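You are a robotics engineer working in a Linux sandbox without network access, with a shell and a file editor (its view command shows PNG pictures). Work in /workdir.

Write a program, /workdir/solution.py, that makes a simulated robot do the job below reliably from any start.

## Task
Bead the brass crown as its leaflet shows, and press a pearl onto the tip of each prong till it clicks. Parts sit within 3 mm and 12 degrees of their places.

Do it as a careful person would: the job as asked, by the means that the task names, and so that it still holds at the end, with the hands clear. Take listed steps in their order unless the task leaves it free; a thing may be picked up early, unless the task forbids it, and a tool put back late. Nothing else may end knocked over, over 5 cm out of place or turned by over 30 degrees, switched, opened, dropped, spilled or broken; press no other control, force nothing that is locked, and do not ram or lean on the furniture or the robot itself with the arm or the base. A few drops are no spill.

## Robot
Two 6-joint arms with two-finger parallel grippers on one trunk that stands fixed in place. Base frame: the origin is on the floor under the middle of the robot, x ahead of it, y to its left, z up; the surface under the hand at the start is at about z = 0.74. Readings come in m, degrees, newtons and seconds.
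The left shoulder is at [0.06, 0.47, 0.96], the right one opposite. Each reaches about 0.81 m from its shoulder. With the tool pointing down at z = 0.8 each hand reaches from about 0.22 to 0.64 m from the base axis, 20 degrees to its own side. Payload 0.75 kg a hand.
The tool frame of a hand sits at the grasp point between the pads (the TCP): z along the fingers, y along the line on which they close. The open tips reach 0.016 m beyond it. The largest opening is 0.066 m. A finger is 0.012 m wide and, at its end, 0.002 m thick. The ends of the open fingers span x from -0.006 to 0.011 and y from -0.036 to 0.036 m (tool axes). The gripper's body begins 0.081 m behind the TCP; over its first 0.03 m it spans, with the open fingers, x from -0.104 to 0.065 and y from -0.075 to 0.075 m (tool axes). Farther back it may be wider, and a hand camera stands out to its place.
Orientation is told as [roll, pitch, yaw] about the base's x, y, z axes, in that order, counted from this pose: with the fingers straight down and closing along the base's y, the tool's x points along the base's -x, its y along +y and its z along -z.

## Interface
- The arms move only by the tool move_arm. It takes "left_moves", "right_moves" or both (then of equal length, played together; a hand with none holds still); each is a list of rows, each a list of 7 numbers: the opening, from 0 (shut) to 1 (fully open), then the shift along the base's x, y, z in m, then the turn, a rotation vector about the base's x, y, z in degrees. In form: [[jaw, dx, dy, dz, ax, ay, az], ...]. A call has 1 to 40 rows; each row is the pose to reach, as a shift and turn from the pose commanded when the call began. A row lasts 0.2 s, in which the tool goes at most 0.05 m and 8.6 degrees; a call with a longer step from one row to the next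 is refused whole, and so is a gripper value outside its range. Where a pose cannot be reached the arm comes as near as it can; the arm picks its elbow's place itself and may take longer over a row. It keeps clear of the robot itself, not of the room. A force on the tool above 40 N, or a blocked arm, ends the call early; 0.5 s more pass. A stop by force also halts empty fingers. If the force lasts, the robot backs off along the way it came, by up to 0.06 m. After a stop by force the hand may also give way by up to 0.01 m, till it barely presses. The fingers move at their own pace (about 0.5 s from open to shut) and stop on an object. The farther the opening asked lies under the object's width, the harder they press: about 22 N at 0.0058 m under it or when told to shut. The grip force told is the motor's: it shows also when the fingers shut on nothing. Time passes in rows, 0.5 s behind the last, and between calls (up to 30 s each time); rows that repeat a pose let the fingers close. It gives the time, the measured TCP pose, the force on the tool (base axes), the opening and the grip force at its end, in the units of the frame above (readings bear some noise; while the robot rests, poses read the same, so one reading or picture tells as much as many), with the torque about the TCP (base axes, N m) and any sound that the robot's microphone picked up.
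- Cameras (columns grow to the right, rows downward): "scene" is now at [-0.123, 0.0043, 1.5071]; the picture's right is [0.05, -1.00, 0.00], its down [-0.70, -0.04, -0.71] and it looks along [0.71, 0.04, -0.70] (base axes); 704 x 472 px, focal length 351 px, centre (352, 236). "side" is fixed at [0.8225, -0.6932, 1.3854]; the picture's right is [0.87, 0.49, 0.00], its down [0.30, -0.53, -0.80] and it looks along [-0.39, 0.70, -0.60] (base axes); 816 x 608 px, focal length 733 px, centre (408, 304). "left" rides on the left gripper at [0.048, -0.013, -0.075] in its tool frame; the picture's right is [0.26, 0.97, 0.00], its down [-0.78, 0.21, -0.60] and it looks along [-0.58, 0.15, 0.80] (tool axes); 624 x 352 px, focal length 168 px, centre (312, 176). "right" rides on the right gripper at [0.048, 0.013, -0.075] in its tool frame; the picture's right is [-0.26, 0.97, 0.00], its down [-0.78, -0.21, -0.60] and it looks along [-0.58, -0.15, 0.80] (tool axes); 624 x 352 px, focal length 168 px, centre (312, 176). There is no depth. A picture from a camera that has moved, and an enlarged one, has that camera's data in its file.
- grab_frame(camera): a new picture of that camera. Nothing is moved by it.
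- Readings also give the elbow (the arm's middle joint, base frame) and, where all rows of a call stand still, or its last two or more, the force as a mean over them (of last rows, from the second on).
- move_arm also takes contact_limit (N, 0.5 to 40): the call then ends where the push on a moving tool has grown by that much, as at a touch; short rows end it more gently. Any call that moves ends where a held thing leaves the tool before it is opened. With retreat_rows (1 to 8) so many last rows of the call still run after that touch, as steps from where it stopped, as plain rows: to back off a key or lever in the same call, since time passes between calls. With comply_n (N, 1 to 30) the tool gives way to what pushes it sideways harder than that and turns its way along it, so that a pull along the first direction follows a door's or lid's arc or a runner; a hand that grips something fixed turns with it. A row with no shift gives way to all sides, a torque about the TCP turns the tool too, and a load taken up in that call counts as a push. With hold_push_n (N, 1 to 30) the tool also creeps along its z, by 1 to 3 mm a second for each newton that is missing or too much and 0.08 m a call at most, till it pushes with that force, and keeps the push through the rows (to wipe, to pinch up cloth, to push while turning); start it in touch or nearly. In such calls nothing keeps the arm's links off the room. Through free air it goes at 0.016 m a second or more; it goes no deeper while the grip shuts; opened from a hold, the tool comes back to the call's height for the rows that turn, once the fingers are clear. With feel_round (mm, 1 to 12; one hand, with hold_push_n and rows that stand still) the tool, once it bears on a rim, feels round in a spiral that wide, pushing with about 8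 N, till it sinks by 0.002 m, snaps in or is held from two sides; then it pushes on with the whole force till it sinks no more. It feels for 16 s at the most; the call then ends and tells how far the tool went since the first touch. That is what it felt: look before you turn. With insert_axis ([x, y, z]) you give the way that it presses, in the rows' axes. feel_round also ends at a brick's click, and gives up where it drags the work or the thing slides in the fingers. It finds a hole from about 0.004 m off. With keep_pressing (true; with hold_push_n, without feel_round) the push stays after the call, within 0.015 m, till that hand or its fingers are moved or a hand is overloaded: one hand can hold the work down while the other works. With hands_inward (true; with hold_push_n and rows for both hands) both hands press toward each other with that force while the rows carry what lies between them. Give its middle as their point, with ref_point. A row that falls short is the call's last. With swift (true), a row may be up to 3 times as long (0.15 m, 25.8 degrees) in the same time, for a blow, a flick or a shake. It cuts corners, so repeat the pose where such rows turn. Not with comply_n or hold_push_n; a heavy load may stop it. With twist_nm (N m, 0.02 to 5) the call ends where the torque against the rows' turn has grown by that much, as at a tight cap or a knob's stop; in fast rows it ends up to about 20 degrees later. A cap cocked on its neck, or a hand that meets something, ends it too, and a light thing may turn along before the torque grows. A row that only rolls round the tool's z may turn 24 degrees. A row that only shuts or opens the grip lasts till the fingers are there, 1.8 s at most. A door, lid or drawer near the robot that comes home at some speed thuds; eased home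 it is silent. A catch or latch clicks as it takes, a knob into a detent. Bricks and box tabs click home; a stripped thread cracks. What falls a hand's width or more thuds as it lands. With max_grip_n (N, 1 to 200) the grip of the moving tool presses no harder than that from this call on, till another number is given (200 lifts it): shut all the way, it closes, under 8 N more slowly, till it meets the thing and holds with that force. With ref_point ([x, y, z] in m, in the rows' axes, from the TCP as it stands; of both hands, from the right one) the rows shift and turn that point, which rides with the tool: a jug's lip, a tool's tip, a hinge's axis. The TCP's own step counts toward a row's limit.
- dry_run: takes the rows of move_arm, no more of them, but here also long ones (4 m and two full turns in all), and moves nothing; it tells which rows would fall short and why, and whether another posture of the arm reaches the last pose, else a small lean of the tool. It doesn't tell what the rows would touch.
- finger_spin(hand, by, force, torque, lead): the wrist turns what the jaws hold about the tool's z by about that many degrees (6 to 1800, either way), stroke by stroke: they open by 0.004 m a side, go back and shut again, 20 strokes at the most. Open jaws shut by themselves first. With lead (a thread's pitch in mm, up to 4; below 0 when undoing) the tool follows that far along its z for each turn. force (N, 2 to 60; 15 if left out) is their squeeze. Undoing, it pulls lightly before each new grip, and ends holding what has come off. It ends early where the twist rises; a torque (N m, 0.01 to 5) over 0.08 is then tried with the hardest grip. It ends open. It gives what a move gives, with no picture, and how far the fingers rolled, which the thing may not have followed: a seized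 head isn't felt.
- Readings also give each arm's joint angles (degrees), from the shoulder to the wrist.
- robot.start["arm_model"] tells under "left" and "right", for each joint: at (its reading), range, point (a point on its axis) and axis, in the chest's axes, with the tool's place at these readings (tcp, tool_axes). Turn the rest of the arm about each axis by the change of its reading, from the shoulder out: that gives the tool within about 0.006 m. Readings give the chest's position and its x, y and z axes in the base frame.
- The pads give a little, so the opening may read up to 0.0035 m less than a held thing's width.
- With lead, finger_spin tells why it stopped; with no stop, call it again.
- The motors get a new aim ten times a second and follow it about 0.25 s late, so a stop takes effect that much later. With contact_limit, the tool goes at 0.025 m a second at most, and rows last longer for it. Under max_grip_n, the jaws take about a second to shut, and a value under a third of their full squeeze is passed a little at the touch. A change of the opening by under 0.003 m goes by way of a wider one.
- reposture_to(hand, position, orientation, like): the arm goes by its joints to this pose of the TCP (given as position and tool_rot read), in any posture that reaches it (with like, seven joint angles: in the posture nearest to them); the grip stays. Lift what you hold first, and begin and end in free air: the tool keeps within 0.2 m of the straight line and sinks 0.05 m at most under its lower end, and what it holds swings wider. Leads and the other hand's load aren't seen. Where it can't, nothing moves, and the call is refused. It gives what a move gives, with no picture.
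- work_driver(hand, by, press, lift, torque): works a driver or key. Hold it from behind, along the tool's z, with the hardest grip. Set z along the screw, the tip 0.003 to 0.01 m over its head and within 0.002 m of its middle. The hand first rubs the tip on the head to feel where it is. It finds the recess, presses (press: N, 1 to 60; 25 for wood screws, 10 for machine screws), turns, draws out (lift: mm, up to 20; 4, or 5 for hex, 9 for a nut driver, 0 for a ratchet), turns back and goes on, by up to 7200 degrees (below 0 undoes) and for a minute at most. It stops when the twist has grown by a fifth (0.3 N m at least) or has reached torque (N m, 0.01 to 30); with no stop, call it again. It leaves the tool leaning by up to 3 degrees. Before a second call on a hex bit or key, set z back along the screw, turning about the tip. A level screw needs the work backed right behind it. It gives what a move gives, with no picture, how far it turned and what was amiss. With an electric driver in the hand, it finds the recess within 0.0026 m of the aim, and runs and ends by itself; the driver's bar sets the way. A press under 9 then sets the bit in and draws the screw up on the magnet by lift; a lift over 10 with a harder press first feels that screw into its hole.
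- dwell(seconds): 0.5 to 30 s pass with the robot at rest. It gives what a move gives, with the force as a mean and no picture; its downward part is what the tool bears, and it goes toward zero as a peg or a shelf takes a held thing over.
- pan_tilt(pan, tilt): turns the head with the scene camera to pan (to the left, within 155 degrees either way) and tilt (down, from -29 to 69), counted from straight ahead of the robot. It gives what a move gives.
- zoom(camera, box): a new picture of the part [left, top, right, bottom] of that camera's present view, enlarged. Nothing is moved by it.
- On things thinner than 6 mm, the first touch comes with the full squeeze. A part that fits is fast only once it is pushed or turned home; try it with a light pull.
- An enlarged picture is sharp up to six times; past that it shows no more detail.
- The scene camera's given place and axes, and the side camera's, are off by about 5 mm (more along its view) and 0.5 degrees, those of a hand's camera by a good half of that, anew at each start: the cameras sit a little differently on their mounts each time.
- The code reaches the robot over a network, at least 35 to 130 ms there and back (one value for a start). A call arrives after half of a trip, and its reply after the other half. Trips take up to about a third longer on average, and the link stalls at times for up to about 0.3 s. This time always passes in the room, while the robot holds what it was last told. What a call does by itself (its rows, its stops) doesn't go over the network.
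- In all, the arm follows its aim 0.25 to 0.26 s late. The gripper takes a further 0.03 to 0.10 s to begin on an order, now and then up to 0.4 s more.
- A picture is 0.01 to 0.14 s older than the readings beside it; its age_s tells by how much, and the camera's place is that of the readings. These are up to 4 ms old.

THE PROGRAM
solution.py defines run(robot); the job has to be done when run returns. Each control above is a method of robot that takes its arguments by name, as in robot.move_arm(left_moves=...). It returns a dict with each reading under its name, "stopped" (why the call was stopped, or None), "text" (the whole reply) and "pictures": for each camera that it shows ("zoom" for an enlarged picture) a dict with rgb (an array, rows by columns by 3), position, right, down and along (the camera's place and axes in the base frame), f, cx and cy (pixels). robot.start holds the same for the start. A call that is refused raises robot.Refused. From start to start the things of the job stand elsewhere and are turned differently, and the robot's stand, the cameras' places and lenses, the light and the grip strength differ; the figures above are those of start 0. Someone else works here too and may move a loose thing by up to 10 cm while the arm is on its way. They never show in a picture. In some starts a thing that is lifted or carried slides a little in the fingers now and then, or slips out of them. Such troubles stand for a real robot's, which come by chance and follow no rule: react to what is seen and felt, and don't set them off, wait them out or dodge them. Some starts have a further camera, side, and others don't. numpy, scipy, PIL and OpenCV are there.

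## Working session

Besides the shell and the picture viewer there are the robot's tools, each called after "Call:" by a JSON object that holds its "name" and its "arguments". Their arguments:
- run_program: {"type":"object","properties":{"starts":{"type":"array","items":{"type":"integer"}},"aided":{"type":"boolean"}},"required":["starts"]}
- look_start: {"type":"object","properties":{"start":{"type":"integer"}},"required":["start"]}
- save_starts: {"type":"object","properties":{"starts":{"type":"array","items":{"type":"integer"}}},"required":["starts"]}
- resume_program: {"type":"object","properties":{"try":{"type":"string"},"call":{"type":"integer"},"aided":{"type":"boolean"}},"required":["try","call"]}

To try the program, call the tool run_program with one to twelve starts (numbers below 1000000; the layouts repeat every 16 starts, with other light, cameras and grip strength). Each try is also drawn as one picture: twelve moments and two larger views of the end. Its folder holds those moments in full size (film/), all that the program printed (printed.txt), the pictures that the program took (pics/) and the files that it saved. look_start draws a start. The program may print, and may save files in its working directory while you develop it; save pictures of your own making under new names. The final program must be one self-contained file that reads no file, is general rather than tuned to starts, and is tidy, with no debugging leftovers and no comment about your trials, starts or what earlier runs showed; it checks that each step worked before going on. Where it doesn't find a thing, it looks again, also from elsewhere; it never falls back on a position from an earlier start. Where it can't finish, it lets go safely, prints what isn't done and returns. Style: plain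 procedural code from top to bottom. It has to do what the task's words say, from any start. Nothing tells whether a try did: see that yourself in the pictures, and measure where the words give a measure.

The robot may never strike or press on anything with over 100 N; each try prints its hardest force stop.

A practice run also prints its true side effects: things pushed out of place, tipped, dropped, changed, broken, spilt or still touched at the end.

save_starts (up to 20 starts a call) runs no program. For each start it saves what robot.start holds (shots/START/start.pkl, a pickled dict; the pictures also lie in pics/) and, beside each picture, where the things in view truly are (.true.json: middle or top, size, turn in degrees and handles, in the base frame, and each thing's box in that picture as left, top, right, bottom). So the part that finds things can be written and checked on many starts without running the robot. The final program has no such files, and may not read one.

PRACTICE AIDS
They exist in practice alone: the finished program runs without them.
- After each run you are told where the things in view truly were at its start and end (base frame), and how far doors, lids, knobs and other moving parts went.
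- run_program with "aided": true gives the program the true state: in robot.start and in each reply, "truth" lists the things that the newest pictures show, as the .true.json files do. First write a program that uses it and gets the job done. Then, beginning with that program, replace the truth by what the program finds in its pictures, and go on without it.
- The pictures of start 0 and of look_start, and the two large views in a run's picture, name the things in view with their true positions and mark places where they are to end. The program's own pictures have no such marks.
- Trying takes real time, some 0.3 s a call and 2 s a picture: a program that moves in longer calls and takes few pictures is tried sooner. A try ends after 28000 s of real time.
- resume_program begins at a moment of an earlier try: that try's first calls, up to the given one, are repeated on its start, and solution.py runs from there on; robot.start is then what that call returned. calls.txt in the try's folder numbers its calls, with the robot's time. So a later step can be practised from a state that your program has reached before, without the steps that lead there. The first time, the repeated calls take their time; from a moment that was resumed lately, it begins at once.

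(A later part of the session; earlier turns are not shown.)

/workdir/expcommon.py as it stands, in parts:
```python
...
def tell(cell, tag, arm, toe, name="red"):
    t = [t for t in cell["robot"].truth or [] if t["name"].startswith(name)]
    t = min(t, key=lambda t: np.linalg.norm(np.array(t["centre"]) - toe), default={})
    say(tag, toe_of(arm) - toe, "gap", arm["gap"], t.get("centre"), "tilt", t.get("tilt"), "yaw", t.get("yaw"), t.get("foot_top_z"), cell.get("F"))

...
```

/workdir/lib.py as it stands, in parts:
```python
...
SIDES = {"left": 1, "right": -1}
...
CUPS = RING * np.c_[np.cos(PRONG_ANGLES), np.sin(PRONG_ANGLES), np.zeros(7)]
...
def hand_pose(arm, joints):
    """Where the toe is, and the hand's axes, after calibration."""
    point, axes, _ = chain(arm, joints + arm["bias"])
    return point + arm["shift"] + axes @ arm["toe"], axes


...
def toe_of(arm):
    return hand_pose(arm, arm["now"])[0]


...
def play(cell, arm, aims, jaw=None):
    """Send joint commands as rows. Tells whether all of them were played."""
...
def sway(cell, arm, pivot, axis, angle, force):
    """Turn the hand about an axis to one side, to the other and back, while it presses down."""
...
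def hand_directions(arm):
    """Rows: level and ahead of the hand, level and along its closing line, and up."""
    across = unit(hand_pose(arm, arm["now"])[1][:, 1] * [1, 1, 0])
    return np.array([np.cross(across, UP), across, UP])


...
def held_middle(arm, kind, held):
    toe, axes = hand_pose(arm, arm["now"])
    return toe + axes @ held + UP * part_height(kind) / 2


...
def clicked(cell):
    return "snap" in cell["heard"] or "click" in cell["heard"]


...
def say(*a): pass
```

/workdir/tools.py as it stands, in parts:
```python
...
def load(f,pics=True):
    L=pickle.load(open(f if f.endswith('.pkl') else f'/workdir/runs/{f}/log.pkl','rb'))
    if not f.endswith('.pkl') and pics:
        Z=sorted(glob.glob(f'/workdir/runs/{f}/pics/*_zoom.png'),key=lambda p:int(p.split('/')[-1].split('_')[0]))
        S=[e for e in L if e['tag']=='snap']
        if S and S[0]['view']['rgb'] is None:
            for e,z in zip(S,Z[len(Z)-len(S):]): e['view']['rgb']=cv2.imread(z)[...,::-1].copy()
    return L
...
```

```bash
cd /workdir; cat src/p3_setup.py src/p4_survey.py src/dev.py build.py ed.py tools.py
```

```text
# ---------------------------------------------------------------- getting ready

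def optics(picture):
    return dict(f=picture["f"], centre=np.array([picture["cx"], picture["cy"]]))


def new_arm(start, name):
    point, axes = read_pose(start, name)
    picture = start["pictures"][name]
    return dict(name=name, side=SIDES[name], jaw=1.0, errors=[], toe=TOE, bias=np.zeros(6), shift=np.zeros(3),
                optics=optics(picture), eye=axes.T @ (picture["position"] - point), lens=axes.T @ picture_axes(picture))


def rest_posture(arm):
    return posture(arm, np.array([0.3, 0.47 * arm["side"], 0.95]), leaning(0, 5))


def aim_head(cell, tilt):
    cell["robot"].pan_tilt(pan=0, tilt=tilt)
    picture = cell["robot"].grab_frame(camera="scene")["pictures"]["scene"]
    cell["head"] = dict(optics(picture), eye=np.array(picture["position"]), axes=picture_axes(picture))


def calibrate_fingers(cell, arm, tilt):
    """Find where the fingertips truly are in the hand's own picture."""
    anchor(cell, arm, posture(arm, np.array([0.33, 0.3 * arm["side"], 0.93]), leaning(-25 * arm["side"], tilt)))
    toe, axes = hand_pose(arm, arm["now"])
    view = snap(cell, arm["name"], [toe + side * 0.034 * axes[:, 1] for side in (1, -1)], 0.016)
    toe, axes = hand_pose(arm, arm["now"])
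    pose, _ = slide(view, finger_outline, arm["gap"], (axes, toe), 0.012)
    pose, good, seen = fit(view, finger_outline, arm["gap"], pose, 0.2, (4, 2.5, 1.5, 1, 0.6, 0.4))
    say("fingers", arm["name"], good, seen, axes.T @ (pose[1] - toe), np.degrees(spin_between(axes, pose[0])) / 1000)  #dbg
    if good < max(50, 0.5 * seen):
        return False
    arm["toe"] = TOE + axes.T @ (pose[1] - toe)
    return True


def hide_hand(view, arm):
    toe, axes = hand_pose(arm, arm["now"])
    for body in finger_bodies(arm["gap"]):
        hide(view, body @ axes.T + toe)


def calibrate_head(cell, tilt):
    """Find the crown, and correct the head camera so that it sees it level and at its height."""
    aim_head(cell, tilt)
    ahead = np.array([0.57, 0, TABLE + CUP_HEIGHT])
    seen = find_crown(snap(cell, "scene", ahead, 0.19), (np.eye(3), ahead), 0.15)
    if seen is not None:
        seen = find_crown(snap(cell, "scene", seen[1], 0.09), seen, 0.01)
    if seen is None:
        return False
    head = cell["head"]
    level = spin(0.6 * np.cross(seen[0][:, 2], UP))
    middle = head["eye"] + level @ (seen[1] - head["eye"])
    sight = unit(middle - head["eye"])
    shift = (sight + UP * sight[2]) * (ahead[2] - middle[2]) / (2 * sight[2])
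    head.update(axes=level @ head["axes"], eye=head["eye"] + shift)
    cell["crown"] = turn(2, yaw_of(seen[0])), middle + shift
    cell["stand"] = middle + shift
    return True


def calibrate_hand(cell, arm, tilt):
    """Look at the crown, and take the likeliest joint errors and shift that put it where the head sees it."""
    axes, middle = cell["crown"]
    toe = middle - 0.09 * unit((middle - shoulder(arm)) * [1, 1, 0]) + 0.085 * UP
    travel(cell, arm, posture(arm, toe, leaning(bearing(arm, toe), tilt)))
    view = snap(cell, arm["name"], middle + CUPS @ axes.T, 0.04)
    hide_hand(view, arm)
    toe, hand = hand_pose(arm, arm["now"])
    wrist = toe - LINKS[5, 0] * hand[:, 2]
    for axis, angle in ((1, 0), (1, 5), (1, -5), (0, 5), (0, -5), (1, 9), (1, -9)):
        bent = spin(np.radians(angle) * hand[:, axis])
        seen = find_crown(view, (bent @ axes, wrist + bent @ (middle - wrist)), 0.03)
        if seen is not None:
            break
    else:
        return False
    toe, hand = middle + axes @ seen[0].T @ (toe - seen[1]), axes @ seen[0].T @ hand
    doubts = np.r_[JOINT_DOUBT, MAP_DOUBT]
    for _ in range(6):
        now, now_axes = hand_pose(arm, arm["now"])
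        slopes = np.hstack([chain(arm, arm["now"] + arm["bias"])[2], np.eye(6, 3)])
        step = doubts * np.linalg.lstsq(slopes * doubts, np.r_[toe - now, spin_between(now_axes, hand)], rcond=None)[0]
        arm["bias"], arm["shift"] = arm["bias"] + step[:6], arm["shift"] + step[6:]
    say("hand", arm["name"], arm["bias"] / 1000, arm["shift"], toe - toe_of(arm))  #dbg
    return True

# ---------------------------------------------------------------- surveying the table

def from_above(views, colour, height):
    """How much each millimetre of a level plane over the table looks like a colour."""
    x, y = np.meshgrid(GRID_X, GRID_Y, indexing="ij")
    likeness = np.zeros(x.shape, np.float32)
    for view in views:
        pixels = project(view, np.dstack([x, y, np.full(x.shape, TABLE + height)]))
        shown = np.all((pixels > 0) & (pixels < view["hidden"].shape[::-1]), axis=-1)
        likeness = np.maximum(likeness, sample(view["maps"][colour], pixels) * shown)
    return likeness


def tray_ring(inset, spacing):
    """Points around a tray, so far inside its outer edge."""
    corners = (TRAY_HALF - inset) * np.array([[1, 1, 0], [-1, 1, 0], [-1, -1, 0], [1, -1, 0], [1, 1, 0]])
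    return np.vstack([np.linspace(a, b, int(np.linalg.norm(b - a) / spacing), endpoint=False)
                      for a, b in zip(corners, corners[1:])])


def fit_tray(levels, best):
    """The x, y and yaw near these at which a tray's rim shows best, and how well it shows there."""
    for step, counts in ((0.004, (15, 20, 9)), (0.0007, (6, 6, 5))):
        guesses = best + np.array(list(itertools.product(*[range(-n, n + 1) for n in counts]))) * step * [1, 1, 9]
        x, y, yaw = guesses.T[..., None]
        scores = 0
        for wood, ring in levels:
            rows = x + ring[:, 0] * np.cos(yaw) - ring[:, 1] * np.sin(yaw) - GRID_X[0]
            columns = y + ring[:, 0] * np.sin(yaw) + ring[:, 1] * np.cos(yaw) - GRID_Y[0]
            scores = scores + sample(wood, 1000 * np.dstack([columns, rows]) + 0.5).mean(1) / len(levels)
        best = guesses[scores.argmax()]
    return best, scores.max()


def find_trays(cell, views):
    """Update the poses of the trays to the left and right of the crown, by their wooden rims."""
    levels = [(cv2.GaussianBlur(from_above(views, "wood", height), (0, 0), 1), tray_ring(inset, 0.008))
              for height, inset in ((0.002, 0.001), (0.011, 0.0015), (0.011, 0.0065))]
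    for name, side in SIDES.items():
        axes, middle = cell["trays"].get(name, (np.eye(3), cell["stand"] + [0, 0.25 * side, 0]))
        fits = [fit_tray(levels, np.r_[middle[:2], yaw_of(axes) + turned]) for turned in (0, 0.6, -0.6, 1.2, -1.2)]
        (x, y, yaw), score = max(fits, key=lambda fitted: fitted[1])
        note("trays", best=score)  #dbg
        if score > 0.45:
            cell["trays"][name] = turn(2, yaw), np.array([x, y, TABLE])


def strayed(cell, name, distance, angle):
    """Whether a tray lies farther from its first place than this, or is turned by more degrees."""
    (axes, middle), (home_axes, home) = cell["trays"][name], cell["homes"][name]
    return np.linalg.norm(middle - home) > distance or abs(np.degrees(yaw_of(home_axes.T @ axes))) > angle


def pin_under(cell, part):
    """The tray on whose pin a part may be caught and the way to that pin, or None."""
    for name, (axes, middle) in cell["trays"].items():
        for way in (middle + np.array(TRAY_PINS[name]) @ axes.T - part["foot"]) * [1, 1, 0]:
            if np.linalg.norm(way) < part_radius(part["kind"]):
                return name, way
    return None


def refine_trays(cell):
    """The beads that the leaflet doesn't ask for sit on pins, which places their tray more finely."""
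    pins = [pin_under(cell, part) for part in cell["parts"] if part["kind"] in ("orange", "purple")]
    for name, (axes, middle) in cell["trays"].items():
        ways = [way for tray, way in filter(None, pins) if tray == name]
        cell["trays"][name] = axes, middle - sum(ways) / max(len(ways), 1)
        cell["homes"].setdefault(name, cell["trays"][name])


def floor_at(cell, point):
    """The height of what a part would stand on here."""
    if np.linalg.norm((point - cell["stand"])[:2]) < STAND_RADIUS:
        return TABLE + STAND_HEIGHT
    for axes, middle in cell["trays"].values():
        if np.all(np.abs((point - middle) @ axes)[:2] < TRAY_HALF[:2]):
            return TABLE + TRAY_FLOOR
    return TABLE


def peaks(image, least):
    """The pixels of the highest peaks in a map."""
    tops = (image == cv2.dilate(image, np.ones((15, 15)))) & (image > least)
    return list(np.argwhere(tops)[np.argsort(-image[tops])][:40, ::-1] + 0.5)


def blobs(view, kind):
    """Pixels at which a round patch of a part's colour and size stands out from its ground.

    On a ground as bright as itself, a pearl stands out only from the shade at its foot.
    """
    height, width = view["hidden"].shape
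    size = 1000 * part_radius(kind) * pixels_per_mm(view, onto_level(view, np.array([width, height]) / 2, TABLE))
    likeness = 4 * np.log(view["maps"][kind] + 1) if kind == "pearl" else view["maps"][kind]
    soft, middle = (cv2.GaussianBlur(likeness, (0, 0), share * size) for share in (0.2, 0.45))

    def around(radius):
        steps = [np.rint(radius * size * turn(2, angle)[:2, 0]).astype(int) for angle in np.radians(np.arange(0, 360, 30))]
        return np.sort([np.roll(soft, step, (0, 1)) for step in steps], axis=0)

    pixels = peaks(middle - around(1.6)[-3], 0.08 if kind == "pearl" else 0.3)
    if kind == "pearl":
        pixels += peaks((middle - around(1.25)[3]) * (around(3)[1] > middle - 0.3) * view["maps"]["blank"], 0.08)
    return pixels


def on_table(cell, point):
    """Whether a point lies on the open table, short of the leaflet and the pouches."""
    ahead, aside = (point - cell["stand"])[:2]
    return point[0] > 0.22 and abs(point[1]) < 0.6 and ahead < (0.13 if abs(aside) < 0.2 else 0.165)


def candidates(cell, view, kind):
    """Every patch of a picture that may be a loose part of a kind, scored by how like one it is."""
    found, half = [], UP * part_height(kind) / 2
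    for pixel in blobs(view, kind):
        guess = onto_level(view, pixel, TABLE + 0.003 + half[2])
        if not on_table(cell, guess):
            continue
        level = floor_at(cell, guess) + half[2]
        pose, share = fit_part(view, kind, (np.eye(3), onto_level(view, pixel, level) - half), (3, 3, 1))
        pixel = project(view, pose[1] + half)
        middle = onto_level(view, pixel, level)
        size = np.linalg.norm(middle - view["eye"]) / np.linalg.norm(pose[1] + half - view["eye"])
        inner = pixel + np.array([[[0, 0], [3, 3], [-3, 3], [3, -3], [-3, -3], [0, 5], [5, 0], [-5, 0]]])
        score = share * np.median(sample(view["maps"]["white" if kind == "pearl" else kind], inner)) - abs(np.log(size))
        misses = sum(np.linalg.norm(place - middle + half) < 0.008 for place in cell["empty"])
        score -= 0.1 * (level > TABLE + STAND_HEIGHT) + 0.15 * misses
        if not on_crown(cell, view, middle):
            found.append(dict(kind=kind, foot=middle - half, score=score, doubt=0.035 if misses else 0.022))
    return found


def shows_clearly(part):
    """Glints look like pearls and brass like the yellow bead, so these two need a higher score."""
    return part["score"] > (0.47 if part["kind"] in ("pearl", "yellow") else 0.35)


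def lacking(cell, kind):
    """How many parts of a kind are still to go onto the crown."""
    return sum(list(step.values()).count(kind) for step in STEPS) - sum(stack.count(kind) for stack in cell["stacks"])


def surplus(cell, parts, kind):
    return sum(part["kind"] == kind for part in parts) - lacking(cell, kind)


def credible(cell, found):
    """Of the candidates, best first: all clear ones, and faint ones only to make up the number."""
    parts = []
    for part in sorted(found, key=lambda part: -part["score"]):
        needed = part["score"] > 0.25 and surplus(cell, parts, part["kind"]) < 0
        if (shows_clearly(part) or needed) and all(np.linalg.norm(part["foot"] - other["foot"]) > 0.012 for other in parts):
            parts.append(part)
    return parts


def on_crown(cell, view, point):
    """Whether a point lies on the line of sight to one of the parts that are already threaded."""
    return any(np.linalg.norm(np.cross(foot + UP * part_height(kind) / 2 - point, unit(point - view["eye"]))) < 0.007
               for kind, foot in threaded(cell, cell["crown"]))


def threaded(cell, crown):
    """The kind and the foot of every part on the prongs."""
    return [(kind, seat(crown, prong, stack[:k])) for prong, stack in enumerate(cell["stacks"])
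            for k, kind in enumerate(stack)]


def seat(crown, prong, stack):
    return crown[1] + crown[0] @ (CUPS[prong] + UP * sum(part_height(kind) - 0.0003 for kind in stack))


def prong_tip(crown, prong):
    return crown[1] + crown[0] @ (CUPS[prong] + UP * PRONG_LENGTHS[prong])


def posts(points, radius, top):
    """Obstacles are upright cylinders: rows of x, y, radius and the height of the top."""
    points = np.reshape(points, (-1, 3))
    return np.column_stack([points[:, :2], np.full(len(points), radius), np.broadcast_to(top, len(points))])


def find_furniture(cell, views):
    """The trays, the cloth pouches, the crown's stand and the leaflet behind it, as obstacles."""
    pieces = [posts(cell["stand"], STAND_RADIUS, TABLE + STAND_HEIGHT)]
    for name, (axes, middle) in cell["trays"].items():
        pieces.append(posts(tray_ring(0.004, 0.004) @ axes.T + middle, 0.0042, TABLE + TRAY_RIM))
        pieces.append(posts(np.array(TRAY_PINS[name]) @ axes.T + middle, 0.0005, TABLE + TRAY_FLOOR + 0.004))
    cloth = np.maximum(from_above(views, "teal", 0.003), from_above(views, "purple", 0.003)) > 0.5
    rows, columns = 8 * np.argwhere(cv2.erode(cloth.astype(np.uint8), np.ones((7, 7)))[::8, ::8]).T
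    behind = GRID_X[rows] > cell["stand"][0] + 0.09
    pieces.append(posts(np.c_[GRID_X[rows], GRID_Y[columns], 0 * rows][behind], 0.005, TABLE + 0.025))
    for height, across in itertools.product(np.arange(0.03, 0.25, 0.04), np.arange(-0.26, 0.27, 0.02)):
        pieces.append(posts(cell["stand"] + [0.16 + 0.4 * height, across, 0], 0.015, TABLE + height))
    return np.vstack(pieces)


def survey(cell):
    """With both arms out of the way, map the table from the head."""
    for arm in cell["arms"].values():
        rest(cell, arm)
    views = [snap(cell, "scene", list(itertools.product((0.28, 0.78), (y - 0.2, y + 0.2), [TABLE])), 0)
             for y in (0.38, 0, -0.38)]
    find_trays(cell, views)
    cell["parts"] = credible(cell, [part for view in views for kind in PROFILES for part in candidates(cell, view, kind)])
    refine_trays(cell)
    cell["furniture"] = find_furniture(cell, views)
    say("survey", " ".join(p["kind"][:2] + "%d" % (100 * p["score"]) for p in cell["parts"]))  #dbg
    note("survey", parts=[dict(p) for p in cell["parts"]], trays=dict(cell["trays"]), furniture=cell["furniture"], crown=cell["crown"], stand=cell["stand"])  #dbg


def search_by_hand(cell):
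    """While parts are missing from the map, look over the table with the hands' cameras."""
    for arm, (x, y) in itertools.product(cell["arms"].values(), ((0.63, 0.12), (0.63, 0.38), (0.42, 0.38), (0.42, 0.12))):
        clear = list(filter(shows_clearly, cell["parts"]))
        missing = [kind for kind in PROFILES if surplus(cell, clear, kind) < 0]
        place = np.array([x, y * arm["side"], TABLE])
        toe = place - 0.19 * unit((place - shoulder(arm)) * [1, 1, 0]) + 0.15 * UP
        joints = posture(arm, toe, leaning(bearing(arm, place), -10))
        if missing and joints is not None and travel(cell, arm, joints, 1):
            view = snap(cell, arm["name"], place, 0.14)
            hide_hand(view, arm)
            found = [dict(part, doubt=0.035) for kind in missing for part in candidates(cell, view, kind)
                     if all(np.linalg.norm(part["foot"] - other["foot"]) > (0.04 if other["kind"] == kind else 0.02)
                            for other in cell["parts"])]
            say("search", arm["name"], place, *[(p["kind"], p["foot"].round(3), round(float(p["score"]), 2)) for p in found if p["score"] > 0.3])  #dbg
            cell["parts"] = credible(cell, cell["parts"] + found)

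import pickle as _pk, time as _tm, traceback as _tb
_LOG = []
def note(tag, **kw): _LOG.append(dict(tag=tag, **kw))
_N = [0]
def say(*a):
    def f(x):
        if isinstance(x, np.ndarray): return '[' + ' '.join('%.1f' % (1000 * v) for v in x) + ']'
        if isinstance(x, (float, np.floating)): return '%.4f' % x
        return str(x)
    s = '%4d ' % _N[0] + ' '.join(map(f, a)); note('say', text=s)
    with open('say.txt', 'a') as h: h.write(s + '\n')
    if a[0] in ('SETBACK', 'NOT SEEN', 'NO CLICK', 'NO SIGHT', 'REFUSED', 'RIGHTING'): print(s)
class _W:
    def __init__(s, r): s._r = r; s.start = r.start; s.Refused = r.Refused; s.n = 0; s.truth = r.start.get('truth')
    def __getattr__(s, k):
        f = getattr(s._r, k)
        def g(**kw):
            t = _tm.time(); r = f(**kw); s.n += 1; _N[0] = s.n
            if r.get('truth') is not None: s.truth = r['truth']
            d = {a: b for a, b in r.items() if a != 'pictures'}
            d['pictures'] = {a: {x: y for x, y in b.items() if x != 'rgb'} for a, b in (r.get('pictures') or {}).items()}
            _LOG.append(dict(tag='call', n=s.n, name=k, kw=kw, r=d, wall=_tm.time() - t))
            return r
        return g
_run = run
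def run(robot):
    np.set_printoptions(suppress=True, precision=4, linewidth=200)
    t = _tm.time()
    try: _run(_W(robot))
    except Exception: print(_tb.format_exc())
    finally: _pk.dump(_LOG, open('log.pkl', 'wb')); print('wall %.0f cpu %.0f' % (_tm.time() - t, _tm.process_time()))
import sys,glob
# usage: build.py dev|final [extra body]
mode=sys.argv[1]
s=''.join(open(f).read() for f in sorted(glob.glob('/workdir/src/p*.py')))
if mode=='final':
    s=''.join(l for l in s.splitlines(True) if '#dbg' not in l)
    s=s.rstrip('\n')+'\n'
else:
    for f in sys.argv[2:]: s+='\n'+open(f).read()
    if mode=='dev': s+='\n'+open('/workdir/src/dev.py').read()
    else: s+='\ndef note(*a,**k): pass\ndef say(*a): pass\n'
open('/workdir/'+('lib.py' if mode=='lib' else 'solution.py'),'w').write(s)
def sub(f,a,b):
    f='/workdir/src/'+f if f.startswith('p') else f
    s=open(f).read(); assert s.count(a)==1,(f,a,s.count(a)); open(f,'w').write(s.replace(a,b))
def between(f,a,b,new):
    f='/workdir/src/'+f if f.startswith('p') else f
    s=open(f).read(); i=s.index(a); j=s.index(b,i) if b else len(s); open(f,'w').write(s[:i]+new+s[j:])
from lib import *
import pickle,json
from mont import mont
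np.set_printoptions(suppress=True,precision=4,linewidth=200)
import glob
class _V(dict):
    pass
def load(f,pics=True):
    L=pickle.load(open(f if f.endswith('.pkl') else f'/workdir/runs/{f}/log.pkl','rb'))
    if not f.endswith('.pkl') and pics:
        Z=sorted(glob.glob(f'/workdir/runs/{f}/pics/*_zoom.png'),key=lambda p:int(p.split('/')[-1].split('_')[0]))
        S=[e for e in L if e['tag']=='snap']
        if S and S[0]['view']['rgb'] is None:
            for e,z in zip(S,Z[len(Z)-len(S):]): e['view']['rgb']=cv2.imread(z)[...,::-1].copy()
    return L
def old(p): return prepared(dict(rgb=p['rgb'],f=p['f'],centre=np.array([p['cx'],p['cy']]),eye=np.array(p['position']),axes=picture_axes(p)))
def draw(view,im=None,k=2):
    if im is None: im=cv2.resize(view['rgb'][...,::-1],None,fx=k,fy=k,interpolation=cv2.INTER_CUBIC)
    d=view.pop('fit',None)
    if d:
        for p in d['pixels']:
            if np.abs(p).max()<5000: cv2.circle(im,tuple((p*k).astype(int)),1,(255,0,0),-1)
        for p,g in zip(d['edges'],d['good']): cv2.circle(im,tuple((p*k).astype(int)),1,(255,0,255) if g else (0,0,0),-1)
    return im
A=['008_start0']+[f'009_start{k}' for k in range(1,9)]+[f'010_start{k}' for k in range(9,16)]
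def snaps(L): return [e for e in L if e['tag']=='snap']
def mkarm(n): return dict(name=n,side=SIDES[n],toe=TOE,twist=np.eye(3),eye=np.array([.048,-.013*SIDES[n],-.075]),errors=[])
def cells():
    out=[]
    for f in ('cells0.pkl','cells1.pkl'):
        for k,c in load(f):
            c.update(failed=[],arms={n:mkarm(n) for n in SIDES},busy=None,stacks=[[] for _ in range(7)]);c.setdefault('crown',(np.eye(3),c['stand']))
            out.append((int(k.split('start')[1]),c))
    return sorted(out,key=lambda x:x[0])
```

```bash
cd /workdir; ls runs | tail -12; df -h . | tail -1; for r in 302 305; do echo == $r; grep -n -B16 -A3 "NO CLICK" runs/070_start$r/say.txt | cut -c1-200; done
```

```text
069_start213
069_start236
069_start258
069_start91
070_start213
070_start258
070_start300
070_start301
070_start302
070_start303
070_start304
070_start305
/dev/vda        252G  4.2G   77G   6% /
== 302
154- 352 lowered [-1.7 0.2 -5.2] held [0.0 0.2 0.6]
155- 353 pressed None 0 snap [-5.4, -7.0, 4.4]
156- 356 PLAN right pearl [376.9 -213.0 740.0] 4 tilt 38 room 0.0209 0.0105 
157- 358 see pearl [-0.2 -0.5 -31.5]
158- 360 see pearl [-0.4 0.9 -0.9]
159- 363 before grip [0.4 -0.3 -0.4]
160- 364 gap 0.0138
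161- 367 over [-5.8 -1.2 6.0] held [0.3 0.2 1.7]
162- 372 over [0.6 -0.5 2.2] held [0.5 -0.0 1.9]
163- 376 aligned [0.3 -0.4 2.3]
164- 378 lowered [-0.4 -1.6 -5.6] held [0.4 -0.0 1.8]
165- 379 pressed None 0  [-8.6, -9.7, 6.7]
166- 380 pressed None 0  [-3.8, -4.1, 7.7]
167- 381 pressed 1 8  [-6.6, -8.4, 7.5]
168- 382 pressed 0 6  [12.8, 14.5, -1.3]
169- 383 pressed 1 14  [-5.2, -7.0, 8.1]
170: 386 NO CLICK True [-0.5 -1.4 0.6] [0.5 0.0 1.8]
171- 389 lowered -0.0064
172- 390 lowered -0.0023
173- 391 lowered -0.0005
== 305
150- 332 pressed 1 8  [-7.0, -3.8, 7.5]
151- 333 pressed 0 6 snap [-9.1, -4.3, 11.2]
152- 336 PLAN left pearl [446.8 -38.9 740.0] 0 tilt 38 room 0.0093 0.0092 
153- 339 see pearl [-0.0 -0.6 -34.6]
154- 341 see pearl [-1.1 1.9 -2.0]
155- 342 before grip [0.8 -0.0 -0.5]
156- 343 gap 0.0137
157- 346 over [-3.0 -1.4 10.2] held [-0.3 -0.0 2.0]
158- 355 over [0.2 -0.3 2.6] held [-0.4 -0.1 1.9]
159- 355 aligned [0.2 -0.3 2.6]
160- 357 lowered [-0.8 0.4 -5.8] held [-0.4 -0.2 2.0]
161- 358 pressed None 0  [-4.0, 3.1, 7.4]
162- 359 pressed None 0  [-9.7, 8.8, 9.4]
163- 360 pressed 1 8  [-10.3, 7.5, 9.2]
164- 361 pressed 0 6  [-0.8, 0.9, -1.2]
165- 362 pressed 1 14  [-8.5, 6.9, 9.2]
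166: 365 NO CLICK True [-0.5 -0.1 0.7] [-0.5 -0.7 2.0]
167- 368 lowered -0.0063
168- 369 lowered -0.0041
169- 370 lowered -0.0006
```

```bash
cd /workdir; cat runs/06[67]_start*/say.txt runs/070_start*/say.txt | grep -E "pressed|clicked on the way" | awk '{ $1=""; print}' | sed 's/\[.*//' | sort | uniq -c | sort -rn | head -30; cat t16.py; cat t41.py
```

```text
     92  pressed None 0 snap 
     29  pressed None 0 
      8  pressed 1 8 
      4  pressed 1 14 
      4  pressed 0 6 snap 
      4  pressed 0 6 
# truth trace of one kind over a call range
from tools import *
import sys
L=load(sys.argv[1]);a,b=int(sys.argv[2]),int(sys.argv[3]);kinds=sys.argv[4].split(',') if len(sys.argv)>4 else [];n=0
last={}
for e in L:
    if e['tag']=='call': n=e['n']
    if not a<=n<=b: continue
    if e['tag']=='call':
        r=e['r'];h=[k[:-6] for k in e['kw'] if k.endswith('_moves')] or [e['kw'].get('camera') or e['kw'].get('hand')];h=h[0]
        s='%d %s %s t%.1f'%(n,e['name'][:4],h,r.get('time',0))
        if h in SIDES and h+'_position' in r: s+=' rows%d p%s F%s g%.1f'%(len(e['kw'].get(h+'_moves',[])),np.round(np.array(r[h+'_position'])*1000,1),r[h+'_force'],1000*r[h+'_finger_gap'])
        print(s,r.get('stopped') or '',r.get('heard') or '')
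        for i,t in enumerate(r.get('truth') or []):
            if t['name'].split()[0] in kinds:
                k=(t['name'],tuple(t['centre']),t['tilt'])
                if k not in last: print('       ',t['name'].split()[0],t['centre'],'tilt',t['tilt'])
                last[k]=1
    if e['tag']=='say': print('   >>',e['text'][5:110])
    if e['tag']=='travel': print('   travel',e['height'])
    if e['tag']=='crownfit': print('   crown',None if e['pose'] is None else e['pose'][1],round(e['share'],2),e['seen'])
    if e['tag']=='locate': print('   locate share %.2f like %.2f'%(e['share'],e['likeness']),e['foot'],((e['foot']-e['guess'])*1000).round(1))
import sys,re,glob
for r in sys.argv[1:]:
  for f in sorted(glob.glob(f'/workdir/runs/{r}*/say.txt')):
    print('==',f.split('/')[-2]); out=[];t=0
    for l in open(f):
        w=l.split()
        if len(w)<2: continue
        if w[1]=='hang':
            t+=int(w[2]); m=re.search(r'h (\S+) F (\S+) slip \[(\S+) (\S+) (\S+)\] lean (\S+)',l)
            out.append(f'{t}:h{float(m[1]):.0f},F{m[2]},s{m[3]},l{m[6]}')
        elif w[1] in('PIN','END','TRAY','RIM','shifted','stopped:') or (w[1]=='PLAN' and 'pinned' in l):
            if out: print('   ',' '.join(out if len(out)<9 else out[:2]+out[4:-3:3]+out[-3:])); out=[];t=0
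            print(' ',re.sub(r'array|np.int64|\s+',' ',l[5:].strip())[:120])
```

```bash
cd /workdir; cat > t70.py <<'E'
import glob,re,sys
import numpy as np
rows=[]
for pat in sys.argv[1:]:
  for f in sorted(glob.glob(f'runs/{pat}*/say.txt')):
    cur=None
    for l in open(f):
        w=l.split()
        if len(w)<2: continue
        if w[1]=='PLAN':
            cur=None
            if w[3]=='pearl' and w[7].isdigit(): cur=dict(run=f.split('/')[1],n=int(w[0]),arm=w[2],prong=int(w[7]),tilt=int(w[9]),press=0,click=False);rows.append(cur)
        if cur is None: continue
        if w[1]=='gap': cur['gap']=float(w[2])
        if w[1]=='lowered' and '[' in l:
            v=re.findall(r'\[(.*?)\]',l); cur['off']=np.array(v[0].split(),float); cur['held']=np.array(v[1].split(),float)
        if w[1]=='clicked': cur['click']=True
        if w[1]=='pressed':
            cur['press']+=1; cur['click']|='snap' in l; cur['F']=re.findall(r'\[(.*?)\]',l)[0]; cur['m']=int(w[0])
import collections
print(collections.Counter((r['press'],r['click']) for r in rows))
for p in (1,2):
    R=[r for r in rows if r['press']==p and 'off' in r]
    print(p,len(R),'held',np.mean([r['held'] for r in R],0).round(1),np.std([r['held'] for r in R],0).round(1),'off',np.mean([r['off'] for r in R],0).round(1),np.std([r['off'] for r in R],0).round(1))
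for r in rows:
    if r['press']>2: print(r)
E
python3 t70.py 05 06 070 | sed 's/array//g'
```

```text
Counter({(1, True): 129, (0, False): 16, (2, True): 15, (4, True): 7, (5, False): 4, (3, True): 1})
1 129 held [-0.4  0.1  0.7] [0.6 0.2 0.6] off [-0.4  0.1 -5.2] [0.5 0.3 0.6]
2 15 held [-0.6 -0.1  0.8] [0.6 0.1 0.5] off [-0.3  0.  -4.5] [0.5 0.2 0.7]
{'run': '057_start82', 'n': 487, 'arm': 'right', 'prong': 4, 'tilt': 38, 'press': 4, 'click': True, 'gap': 0.0138, 'off': ([-0.4,  0. , -5.7]), 'held': ([-0.7,  0.1,  1.4]), 'F': '-9.9, -9.1, 11.3', 'm': 510}
{'run': '057_start82', 'n': 537, 'arm': 'right', 'prong': 6, 'tilt': 38, 'press': 3, 'click': True, 'gap': 0.0143, 'off': ([-0.1, -0.2, -5.6]), 'held': ([ 0.1, -0.1,  0.8]), 'F': '-13.0, -11.2, 10.7', 'm': 559}
{'run': '057_start86', 'n': 340, 'arm': 'right', 'prong': 5, 'tilt': 38, 'press': 4, 'click': True, 'gap': 0.0143, 'off': ([ 0.2,  0.5, -4.5]), 'held': ([0.5, 0.3, 0.9]), 'F': '-2.8, -1.1, 2.4', 'm': 361}
{'run': '057_start95', 'n': 507, 'arm': 'left', 'prong': 2, 'tilt': 38, 'press': 4, 'click': True, 'gap': 0.0136, 'off': ([-0.4, -0.3, -4.5]), 'held': ([-1.7, -0.6,  0. ]), 'F': '9.1, -6.8, -1.1', 'm': 540}
{'run': '066_start213', 'n': 441, 'arm': 'right', 'prong': 6, 'tilt': 38, 'press': 5, 'click': False, 'gap': 0.0135, 'off': ([-1.3, -1.7, -4.6]), 'held': ([ 1.1, -0. ,  0.9]), 'F': '-6.4, -4.6, 8.4', 'm': 464}
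{'run': '066_start236', 'n': 283, 'arm': 'right', 'prong': 4, 'tilt': 38, 'press': 5, 'click': False, 'gap': 0.0139, 'off': ([-1.2,  2.3, -5.5]), 'held': ([0.6, 0.4, 2.2]), 'F': '-7.1, -4.6, 9.3', 'm': 309}
{'run': '066_start240', 'n': 576, 'arm': 'right', 'prong': 3, 'tilt': 38, 'press': 4, 'click': True, 'gap': 0.0137, 'off': ([-0.8, -0.4, -5. ]), 'held': ([-1.5,  0.5, -1.4]), 'F': '-4.4, -5.0, 2.0', 'm': 602}
{'run': '070_start213', 'n': 432, 'arm': 'left', 'prong': 1, 'tilt': 38, 'press': 4, 'click': True, 'gap': 0.0141, 'off': ([-0.1, -0.5, -3.7]), 'held': ([-0.9,  0.2,  1.8]), 'F': '13.6, -11.7, -1.1', 'm': 460}
{'run': '070_start300', 'n': 434, 'arm': 'left', 'prong': 2, 'tilt': 38, 'press': 4, 'click': True, 'gap': 0.0143, 'off': ([ 0.3,  0.7, -6.6]), 'held': ([-0. , -0.1,  1.6]), 'F': '4.1, -3.9, -1.1', 'm': 458}
{'run': '070_start302', 'n': 356, 'arm': 'right', 'prong': 4, 'tilt': 38, 'press': 5, 'click': False, 'gap': 0.0138, 'off': ([-0.4, -1.6, -5.6]), 'held': ([ 0.4, -0. ,  1.8]), 'F': '-5.2, -7.0, 8.1', 'm': 383}
{'run': '070_start305', 'n': 312, 'arm': 'right', 'prong': 6, 'tilt': 38, 'press': 4, 'click': True, 'gap': 0.0138, 'off': ([-0.5, -0.4, -3.7]), 'held': ([-0.6,  0. ,  0.4]), 'F': '-9.1, -4.3, 11.2', 'm': 333}
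{'run': '070_start305', 'n': 336, 'arm': 'left', 'prong': 0, 'tilt': 38, 'press': 5, 'click': False, 'gap': 0.0137, 'off': ([-0.8,  0.4, -5.8]), 'held': ([-0.4, -0.2,  2. ]), 'F': '-8.5, 6.9, 9.2', 'm': 362}
```

```bash
cd /workdir; python3 build.py lib; python3 t16.py 070_start305 355 365 pearl | cut -c1-170; python3 - <<'E'
from tools import *
L=load('070_start305',False)
for e in L:
    if e['tag']=='call' and e['n'] in(357,364):
        for t in e['r']['truth']: 
            if 'crown' in t['name'] or 'pearl' in t['name']: print(e['n'],{k:v for k,v in t.items() if k!='box'})
E
```

```text
355 zoom left t0.0  
        pearl [0.5, -0.084, 0.809] tilt 0
        pearl [0.522, -0.112, 0.805] tilt 0
        pearl [0.562, 0.021, 0.814] tilt 6
        pearl [0.515, -0.229, 0.753] tilt 0
        pearl [0.493, -0.049, 0.835] tilt 0
        pearl [0.554, -0.127, 0.805] tilt 0
        pearl [0.547, -0.361, 0.753] tilt 0
   crown [ 0.5715 -0.0452  0.7809] 0.86 218
   >> over [0.2 -0.3 2.6] held [-0.4 -0.1 1.9]
   >> aligned [0.2 -0.3 2.6]
356 move left t604.9 rows6 p[561.3  32.9 814.9] F[-3.3, 4.1, 5.1] g13.7  
        pearl [0.562, 0.022, 0.805] tilt 6
        pearl [0.494, -0.049, 0.835] tilt 0
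        pearl [0.554, -0.128, 0.805] tilt 0
357 zoom left t0.0  
   crown [ 0.5719 -0.0457  0.7809] 0.87 220
   >> lowered [-0.8 0.4 -5.8] held [-0.4 -0.2 2.0]
358 move left t606.3 rows3 p[561.5  32.6 813.6] F[-4.0, 3.1, 7.4] g13.7  
        pearl [0.522, -0.113, 0.805] tilt 0
        pearl [0.562, 0.022, 0.804] tilt 6
        pearl [0.494, -0.05, 0.835] tilt 0
   >> pressed None 0  [-4.0, 3.1, 7.4]
359 move left t607.4 rows3 p[561.8  32.5 813.4] F[-9.7, 8.8, 9.4] g13.7  
   >> pressed None 0  [-9.7, 8.8, 9.4]
360 move left t613.0 rows24 p[561.9  32.7 813.5] F[-10.3, 7.5, 9.2] g13.7  
        pearl [0.501, -0.085, 0.809] tilt 0
        pearl [0.562, 0.022, 0.804] tilt 10
   >> pressed 1 8  [-10.3, 7.5, 9.2]
361 move left t618.4 rows24 p[560.5  34.  813.5] F[-0.8, 0.9, -1.2] g13.6  
        pearl [0.523, -0.112, 0.805] tilt 0
        pearl [0.561, 0.023, 0.804] tilt 10
        pearl [0.555, -0.127, 0.805] tilt 0
   >> pressed 0 6  [-0.8, 0.9, -1.2]
362 move left t623.9 rows24 p[560.8  33.6 813.5] F[-8.5, 6.9, 9.2] g13.6  
        pearl [0.502, -0.085, 0.809] tilt 0
        pearl [0.524, -0.112, 0.805] tilt 0
        pearl [0.562, 0.023, 0.804] tilt 10
        pearl [0.556, -0.127, 0.805] tilt 0
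   >> pressed 1 14  [-8.5, 6.9, 9.2]
363 move left t624.8 rows2 p[560.8  33.1 813.6] F[5.8, -4.3, -1.3] g13.6  
        pearl [0.524, -0.113, 0.805] tilt 0
        pearl [0.495, -0.05, 0.835] tilt 0
364 move left t626.6 rows6 p[561.7  32.8 821.1] F[8.0, -7.5, -8.2] g13.6  
        pearl [0.563, 0.022, 0.812] tilt 10
365 zoom left t0.0  
   crown [ 0.5728 -0.0455  0.7808] 0.82 217
   >> NO CLICK True [-0.5 -0.1 0.7] [-0.5 -0.7 2.0]
357 {'name': 'blue crown bead', 'centre': [0.554, -0.127, 0.789], 'size': [0.016, 0.015, 0.015], 'yaw': -43.0, 'tilt': 0, 'foot_top_z': [0.782, 0.797]}
357 {'name': 'green crown bead', 'centre': [0.528, 0.01, 0.789], 'size': [0.016, 0.015, 0.015], 'yaw': -30.0, 'tilt': 0, 'foot_top_z': [0.782, 0.797]}
357 {'name': 'red crown bead', 'centre': [0.5, -0.084, 0.791], 'size': [0.019, 0.018, 0.019], 'yaw': 7.0, 'tilt': 0, 'foot_top_z': [0.782, 0.801]}
357 {'name': 'green crown bead', 'centre': [0.522, -0.113, 0.789], 'size': [0.016, 0.015, 0.015], 'yaw': -13.0, 'tilt': 0, 'foot_top_z': [0.782, 0.797]}
357 {'name': 'red crown bead', 'centre': [0.494, -0.049, 0.806], 'size': [0.019, 0.018, 0.019], 'yaw': 152.0, 'tilt': 0, 'foot_top_z': [0.797, 0.816]}
357 {'name': 'yellow crown bead', 'centre': [0.493, -0.05, 0.821], 'size': [0.017, 0.016, 0.011], 'yaw': -102.0, 'tilt': 0, 'foot_top_z': [0.816, 0.827]}
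357 {'name': 'red crown bead', 'centre': [0.503, -0.015, 0.791], 'size': [0.019, 0.018, 0.019], 'yaw': -161.0, 'tilt': 0, 'foot_top_z': [0.782, 0.801]}
357 {'name': 'green crown bead', 'centre': [0.493, -0.05, 0.789], 'size': [0.016, 0.015, 0.015], 'yaw': 12.0, 'tilt': 0, 'foot_top_z': [0.782, 0.797]}
357 {'name': 'blue crown bead', 'centre': [0.561, 0.023, 0.789], 'size': [0.016, 0.015, 0.015], 'yaw': 103.0, 'tilt': 0, 'foot_top_z': [0.782, 0.797]}
357 {'name': 'pearl', 'centre': [0.5, -0.084, 0.809], 'size': [0.016, 0.016, 0.014], 'yaw': -118.0, 'tilt': 0, 'foot_top_z': [0.802, 0.815]}
357 {'name': 'pearl', 'centre': [0.522, -0.112, 0.805], 'size': [0.016, 0.016, 0.014], 'yaw': 91.0, 'tilt': 0, 'foot_top_z': [0.798, 0.811]}
357 {'name': 'pearl', 'centre': [0.562, 0.022, 0.805], 'size': [0.016, 0.016, 0.014], 'yaw': 20.0, 'tilt': 6, 'foot_top_z': [0.798, 0.813]}
357 {'name': 'pearl', 'centre': [0.515, -0.229, 0.753], 'size': [0.016, 0.016, 0.014], 'yaw': 89.0, 'tilt': 0, 'foot_top_z': [0.746, 0.759]}
357 {'name': 'pearl', 'centre': [0.494, -0.049, 0.835], 'size': [0.016, 0.016, 0.014], 'yaw': 102.0, 'tilt': 0, 'foot_top_z': [0.828, 0.842]}
357 {'name': 'pearl', 'centre': [0.554, -0.128, 0.805], 'size': [0.016, 0.016, 0.014], 'yaw': -59.0, 'tilt': 0, 'foot_top_z': [0.798, 0.811]}
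357 {'name': 'pearl', 'centre': [0.547, -0.361, 0.753], 'size': [0.016, 0.016, 0.014], 'yaw': 21.0, 'tilt': 0, 'foot_top_z': [0.746, 0.759]}
364 {'name': 'blue crown bead', 'centre': [0.556, -0.127, 0.789], 'size': [0.016, 0.015, 0.015], 'yaw': -43.0, 'tilt': 0, 'foot_top_z': [0.782, 0.797]}
364 {'name': 'green crown bead', 'centre': [0.528, 0.01, 0.789], 'size': [0.016, 0.015, 0.015], 'yaw': -29.0, 'tilt': 0, 'foot_top_z': [0.782, 0.797]}
364 {'name': 'red crown bead', 'centre': [0.502, -0.084, 0.791], 'size': [0.019, 0.018, 0.019], 'yaw': 8.0, 'tilt': 0, 'foot_top_z': [0.782, 0.801]}
364 {'name': 'green crown bead', 'centre': [0.524, -0.113, 0.789], 'size': [0.016, 0.015, 0.015], 'yaw': -12.0, 'tilt': 0, 'foot_top_z': [0.782, 0.797]}
364 {'name': 'red crown bead', 'centre': [0.495, -0.05, 0.806], 'size': [0.019, 0.018, 0.019], 'yaw': 153.0, 'tilt': 0, 'foot_top_z': [0.797, 0.816]}
364 {'name': 'yellow crown bead', 'centre': [0.495, -0.05, 0.821], 'size': [0.017, 0.016, 0.011], 'yaw': -101.0, 'tilt': 0, 'foot_top_z': [0.816, 0.827]}
364 {'name': 'red crown bead', 'centre': [0.504, -0.016, 0.791], 'size': [0.019, 0.018, 0.019], 'yaw': -161.0, 'tilt': 0, 'foot_top_z': [0.782, 0.801]}
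364 {'name': 'green crown bead', 'centre': [0.495, -0.05, 0.789], 'size': [0.016, 0.015, 0.015], 'yaw': 13.0, 'tilt': 0, 'foot_top_z': [0.782, 0.797]}
364 {'name': 'blue crown bead', 'centre': [0.561, 0.022, 0.789], 'size': [0.016, 0.015, 0.015], 'yaw': 106.0, 'tilt': 0, 'foot_top_z': [0.782, 0.797]}
364 {'name': 'pearl', 'centre': [0.502, -0.085, 0.809], 'size': [0.016, 0.016, 0.014], 'yaw': -118.0, 'tilt': 0, 'foot_top_z': [0.802, 0.815]}
364 {'name': 'pearl', 'centre': [0.524, -0.113, 0.805], 'size': [0.016, 0.016, 0.014], 'yaw': 92.0, 'tilt': 0, 'foot_top_z': [0.798, 0.811]}
364 {'name': 'pearl', 'centre': [0.563, 0.022, 0.812], 'size': [0.016, 0.016, 0.014], 'yaw': 23.0, 'tilt': 10, 'foot_top_z': [0.804, 0.82]}
364 {'name': 'pearl', 'centre': [0.515, -0.229, 0.753], 'size': [0.016, 0.016, 0.014], 'yaw': 89.0, 'tilt': 0, 'foot_top_z': [0.746, 0.759]}
364 {'name': 'pearl', 'centre': [0.495, -0.05, 0.835], 'size': [0.016, 0.016, 0.014], 'yaw': 102.0, 'tilt': 0, 'foot_top_z': [0.828, 0.842]}
364 {'name': 'pearl', 'centre': [0.556, -0.127, 0.805], 'size': [0.016, 0.016, 0.014], 'yaw': -58.0, 'tilt': 0, 'foot_top_z': [0.798, 0.811]}
364 {'name': 'pearl', 'centre': [0.547, -0.361, 0.753], 'size': [0.016, 0.016, 0.014], 'yaw': 21.0, 'tilt': 0, 'foot_top_z': [0.746, 0.759]}
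```

```bash
cd /workdir; cat expcommon.py; sed -n 352,362p runs/070_start305/calls.txt | cut -c1-120; python3 t16.py 070_start302 364 386 pearl | grep -v "tilt 0" | cut -c1-150
```

```text
import pickle, glob
STIFFNESS = np.array([43, 265, 227, 10.4, 37, 10.4])
def pushing(arm, joints, force):
    return np.degrees(np.degrees(chain(arm, joints)[2][:3]).T @ force / STIFFNESS)

def tell(cell, tag, arm, toe, name="red"):
    t = [t for t in cell["robot"].truth or [] if t["name"].startswith(name)]
    t = min(t, key=lambda t: np.linalg.norm(np.array(t["centre"]) - toe), default={})
    say(tag, toe_of(arm) - toe, "gap", arm["gap"], t.get("centre"), "tilt", t.get("tilt"), "yaw", t.get("yaw"), t.get("foot_top_z"), cell.get("F"))

def look(cell, arm, scene=False):
    cell["F"] = cell["reply"].get(arm["name"] + "_force")
    snap(cell, arm["name"], toe_of(arm), 0.035)
    if scene: snap(cell, "scene", cell["trays"]["left"][1], 0.13)

def restore(robot, start):
    cell = pickle.load(open(sorted(glob.glob(f"/workdir/runs/*_start{start}/cell.pkl"))[0], "rb"))
    cell["robot"] = robot
    for k, v in dict(homes=dict(cell["trays"]), empty=[], loosened=[], unseen=[], unclicked=[]).items(): cell.setdefault(k, v)
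    return cell

def fresh(robot):
    cell = dict(robot=robot, arms={name: new_arm(robot.start, name) for name in SIDES},
                stacks=[[] for _ in CUPS], busy=None, heard="", trays={}, homes={}, empty=[], loosened=[], failed=[], unseen=[], unclicked=[])
    take_readings(cell, robot.start)
    assert get_ready(cell)
    pickle.dump({k: v for k, v in cell.items() if k not in ("robot", "reply")}, open("cell.pkl", "wb"))
    say("ready")
    return cell
352 600.4 s move_arm
353 601.5 s move_arm
354 602.9 s move_arm
355 602.9 s zoom
356 604.9 s move_arm
357 605.0 s zoom
358 606.3 s move_arm
359 607.4 s move_arm
360 613.0 s move_arm
361 618.4 s move_arm
362 623.9 s move_arm
364 move right t701.8 rows4 p[ 374.9 -215.1  762. ] F[0.4, -0.8, 0.1] g13.8  
        pearl [0.379, -0.214, 0.747] tilt 1
   >> gap 0.0138
365 move right t703.6 rows6 p[ 374.6 -215.6  775.7] F[6.8, 3.4, -10.8] g13.8  
        pearl [0.379, -0.214, 0.761] tilt 1
   travel 0.8300000000000001
366 move right t708.9 rows23 p[495.7  10.2 837.6] F[-7.4, -8.3, 2.7] g13.6  
        pearl [0.5, 0.011, 0.821] tilt 19
367 zoom right t0.0  
   crown [0.5672 0.0508 0.7814] 0.83 258
   >> over [-5.8 -1.2 6.0] held [0.3 0.2 1.7]
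368 move right t710.6 rows3 p[498.2  14.8 833.1] F[-4.3, -4.3, 3.8] g13.6  
        pearl [0.503, 0.016, 0.817] tilt 20
369 move right t711.8 rows3 p[498.9  13.7 833.4] F[6.2, 6.9, -7.3] g13.6  
        pearl [0.504, 0.015, 0.817] tilt 20
370 move right t713.0 rows3 p[499.4  15.4 834.6] F[-0.5, -1.5, -0.7] g13.6  
        pearl [0.504, 0.017, 0.818] tilt 20
371 move right t714.2 rows3 p[499.2  14.9 834.1] F[3.0, 3.5, -1.1] g13.6  
        pearl [0.504, 0.016, 0.818] tilt 20
372 zoom right t0.0  
   crown [0.5669 0.0509 0.7814] 0.83 236
   >> over [0.6 -0.5 2.2] held [0.5 -0.0 1.9]
373 move right t715.6 rows3 p[498.   15.6 834.2] F[8.2, 9.7, -1.7] g13.6  
        pearl [0.502, 0.017, 0.818] tilt 21
374 move right t716.9 rows3 p[499.   14.5 834. ] F[2.1, 0.2, -0.9] g13.6  
375 move right t718.1 rows3 p[499.1  14.4 834.1] F[-2.4, -1.5, -2.0] g13.6  
376 move right t719.2 rows3 p[498.9  14.6 834.2] F[0.9, 0.6, -2.4] g13.6  
        pearl [0.503, 0.016, 0.818] tilt 21
   >> aligned [0.3 -0.4 2.3]
377 move right t721.1 rows6 p[499.3  13.6 825.9] F[-1.0, -1.0, 4.0] g13.6  
        pearl [0.504, 0.015, 0.81] tilt 20
378 zoom right t0.0  
   crown [0.5668 0.0511 0.7812] 0.82 240
   >> lowered [-0.4 -1.6 -5.6] held [0.4 -0.0 1.8]
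379 move right t722.5 rows3 p[498.9  13.3 824.9] F[-8.6, -9.7, 6.7] g13.6  
        pearl [0.503, 0.015, 0.809] tilt 21
   >> pressed None 0  [-8.6, -9.7, 6.7]
380 move right t723.7 rows3 p[499.3  13.7 824.8] F[-3.8, -4.1, 7.7] g13.6  
   >> pressed None 0  [-3.8, -4.1, 7.7]
381 move right t729.2 rows24 p[498.6  13.1 824.8] F[-6.6, -8.4, 7.5] g13.6  
   >> pressed 1 8  [-6.6, -8.4, 7.5]
382 move right t734.6 rows24 p[497.2  11.8 824.8] F[12.8, 14.5, -1.3] g13.6  
        pearl [0.502, 0.013, 0.809] tilt 20
   >> pressed 0 6  [12.8, 14.5, -1.3]
383 move right t740.1 rows24 p[497.7  10.6 824.7] F[-5.2, -7.0, 8.1] g13.6  
        pearl [0.502, 0.012, 0.809] tilt 20
        pearl [0.49, 0.046, 0.835] tilt 1
   >> pressed 1 14  [-5.2, -7.0, 8.1]
384 move right t741.2 rows2 p[498.2  10.6 825.3] F[0.4, 0.5, -0.7] g13.6  
        pearl [0.502, 0.012, 0.809] tilt 21
385 move right t743.1 rows6 p[498.1  10.5 832.5] F[2.8, 2.3, -7.2] g13.6  
        pearl [0.502, 0.012, 0.816] tilt 20
386 zoom right t0.0  
        pearl [0.502, 0.012, 0.816] tilt 21
   crown [0.5632 0.0521 0.7814] 0.81 247
   >> NO CLICK True [-0.5 -1.4 0.6] [0.5 0.0 1.8]
```

```bash
cd /workdir; cat >> expcommon.py <<'E'

def from_log(robot, run, n):
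    L = pickle.load(open(f"/workdir/runs/{run}/log.pkl", "rb"))
    arms, k, crown, survey_ = {}, 0, None, None
    for e in L:
        if e["tag"] == "call": k = e["n"]
        if k > n: break
        if e["tag"] == "snap" and e["name"] in SIDES: arms[e["name"]] = e["arm"]; last = e["name"]
        if e["tag"] == "crownfit": crown = e["pose"]
        if e["tag"] == "survey": survey_ = e
        if e["tag"] == "plan": plan = e["plan"]
        if e["tag"] == "track": foot = e["foot"]
    cell = dict(robot=robot, arms=arms, stacks=[[] for _ in CUPS], busy=arms[last], heard="", trays=survey_["trays"], homes=survey_["trays"],
                empty=[], loosened=[], failed=[], unseen=[], unclicked=[], crown=survey_["crown"], stand=survey_["stand"], furniture=survey_["furniture"], parts=survey_["parts"])
    arm = arms[last]
    toe, axes = hand_pose(arm, arm["now"])
    return cell, arm, dict(kind="pearl", prong=plan.get("prong"), crown=crown, held=axes.T @ (foot - toe))
E
cat > expP.py <<'E'
def run(robot):
    cell, arm, load = from_log(robot, *eval(open("/workdir/which.txt").read()))
    step = np.array([0, 0.2, 0, 0, 0, 0])
    play(cell, arm, [arm["aim"] + step * k for k in (1, 2, 2)])
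    for direction, angle in ((0, 10), (0, 14), (0, 18), (0, 22)):
        sway(cell, arm, held_middle(arm, "pearl", load["held"]), hand_directions(arm)[direction], angle, 5)
        print("pressed", direction, angle, cell["heard"].strip(), cell["reply"][arm["name"] + "_force"])
        tell(cell, "after", arm, toe_of(arm), "pearl")
        if clicked(cell): break
E
echo '("070_start305",357)' > which.txt; python3 build.py dev expcommon.py expP.py
```

```text
(no output)
```

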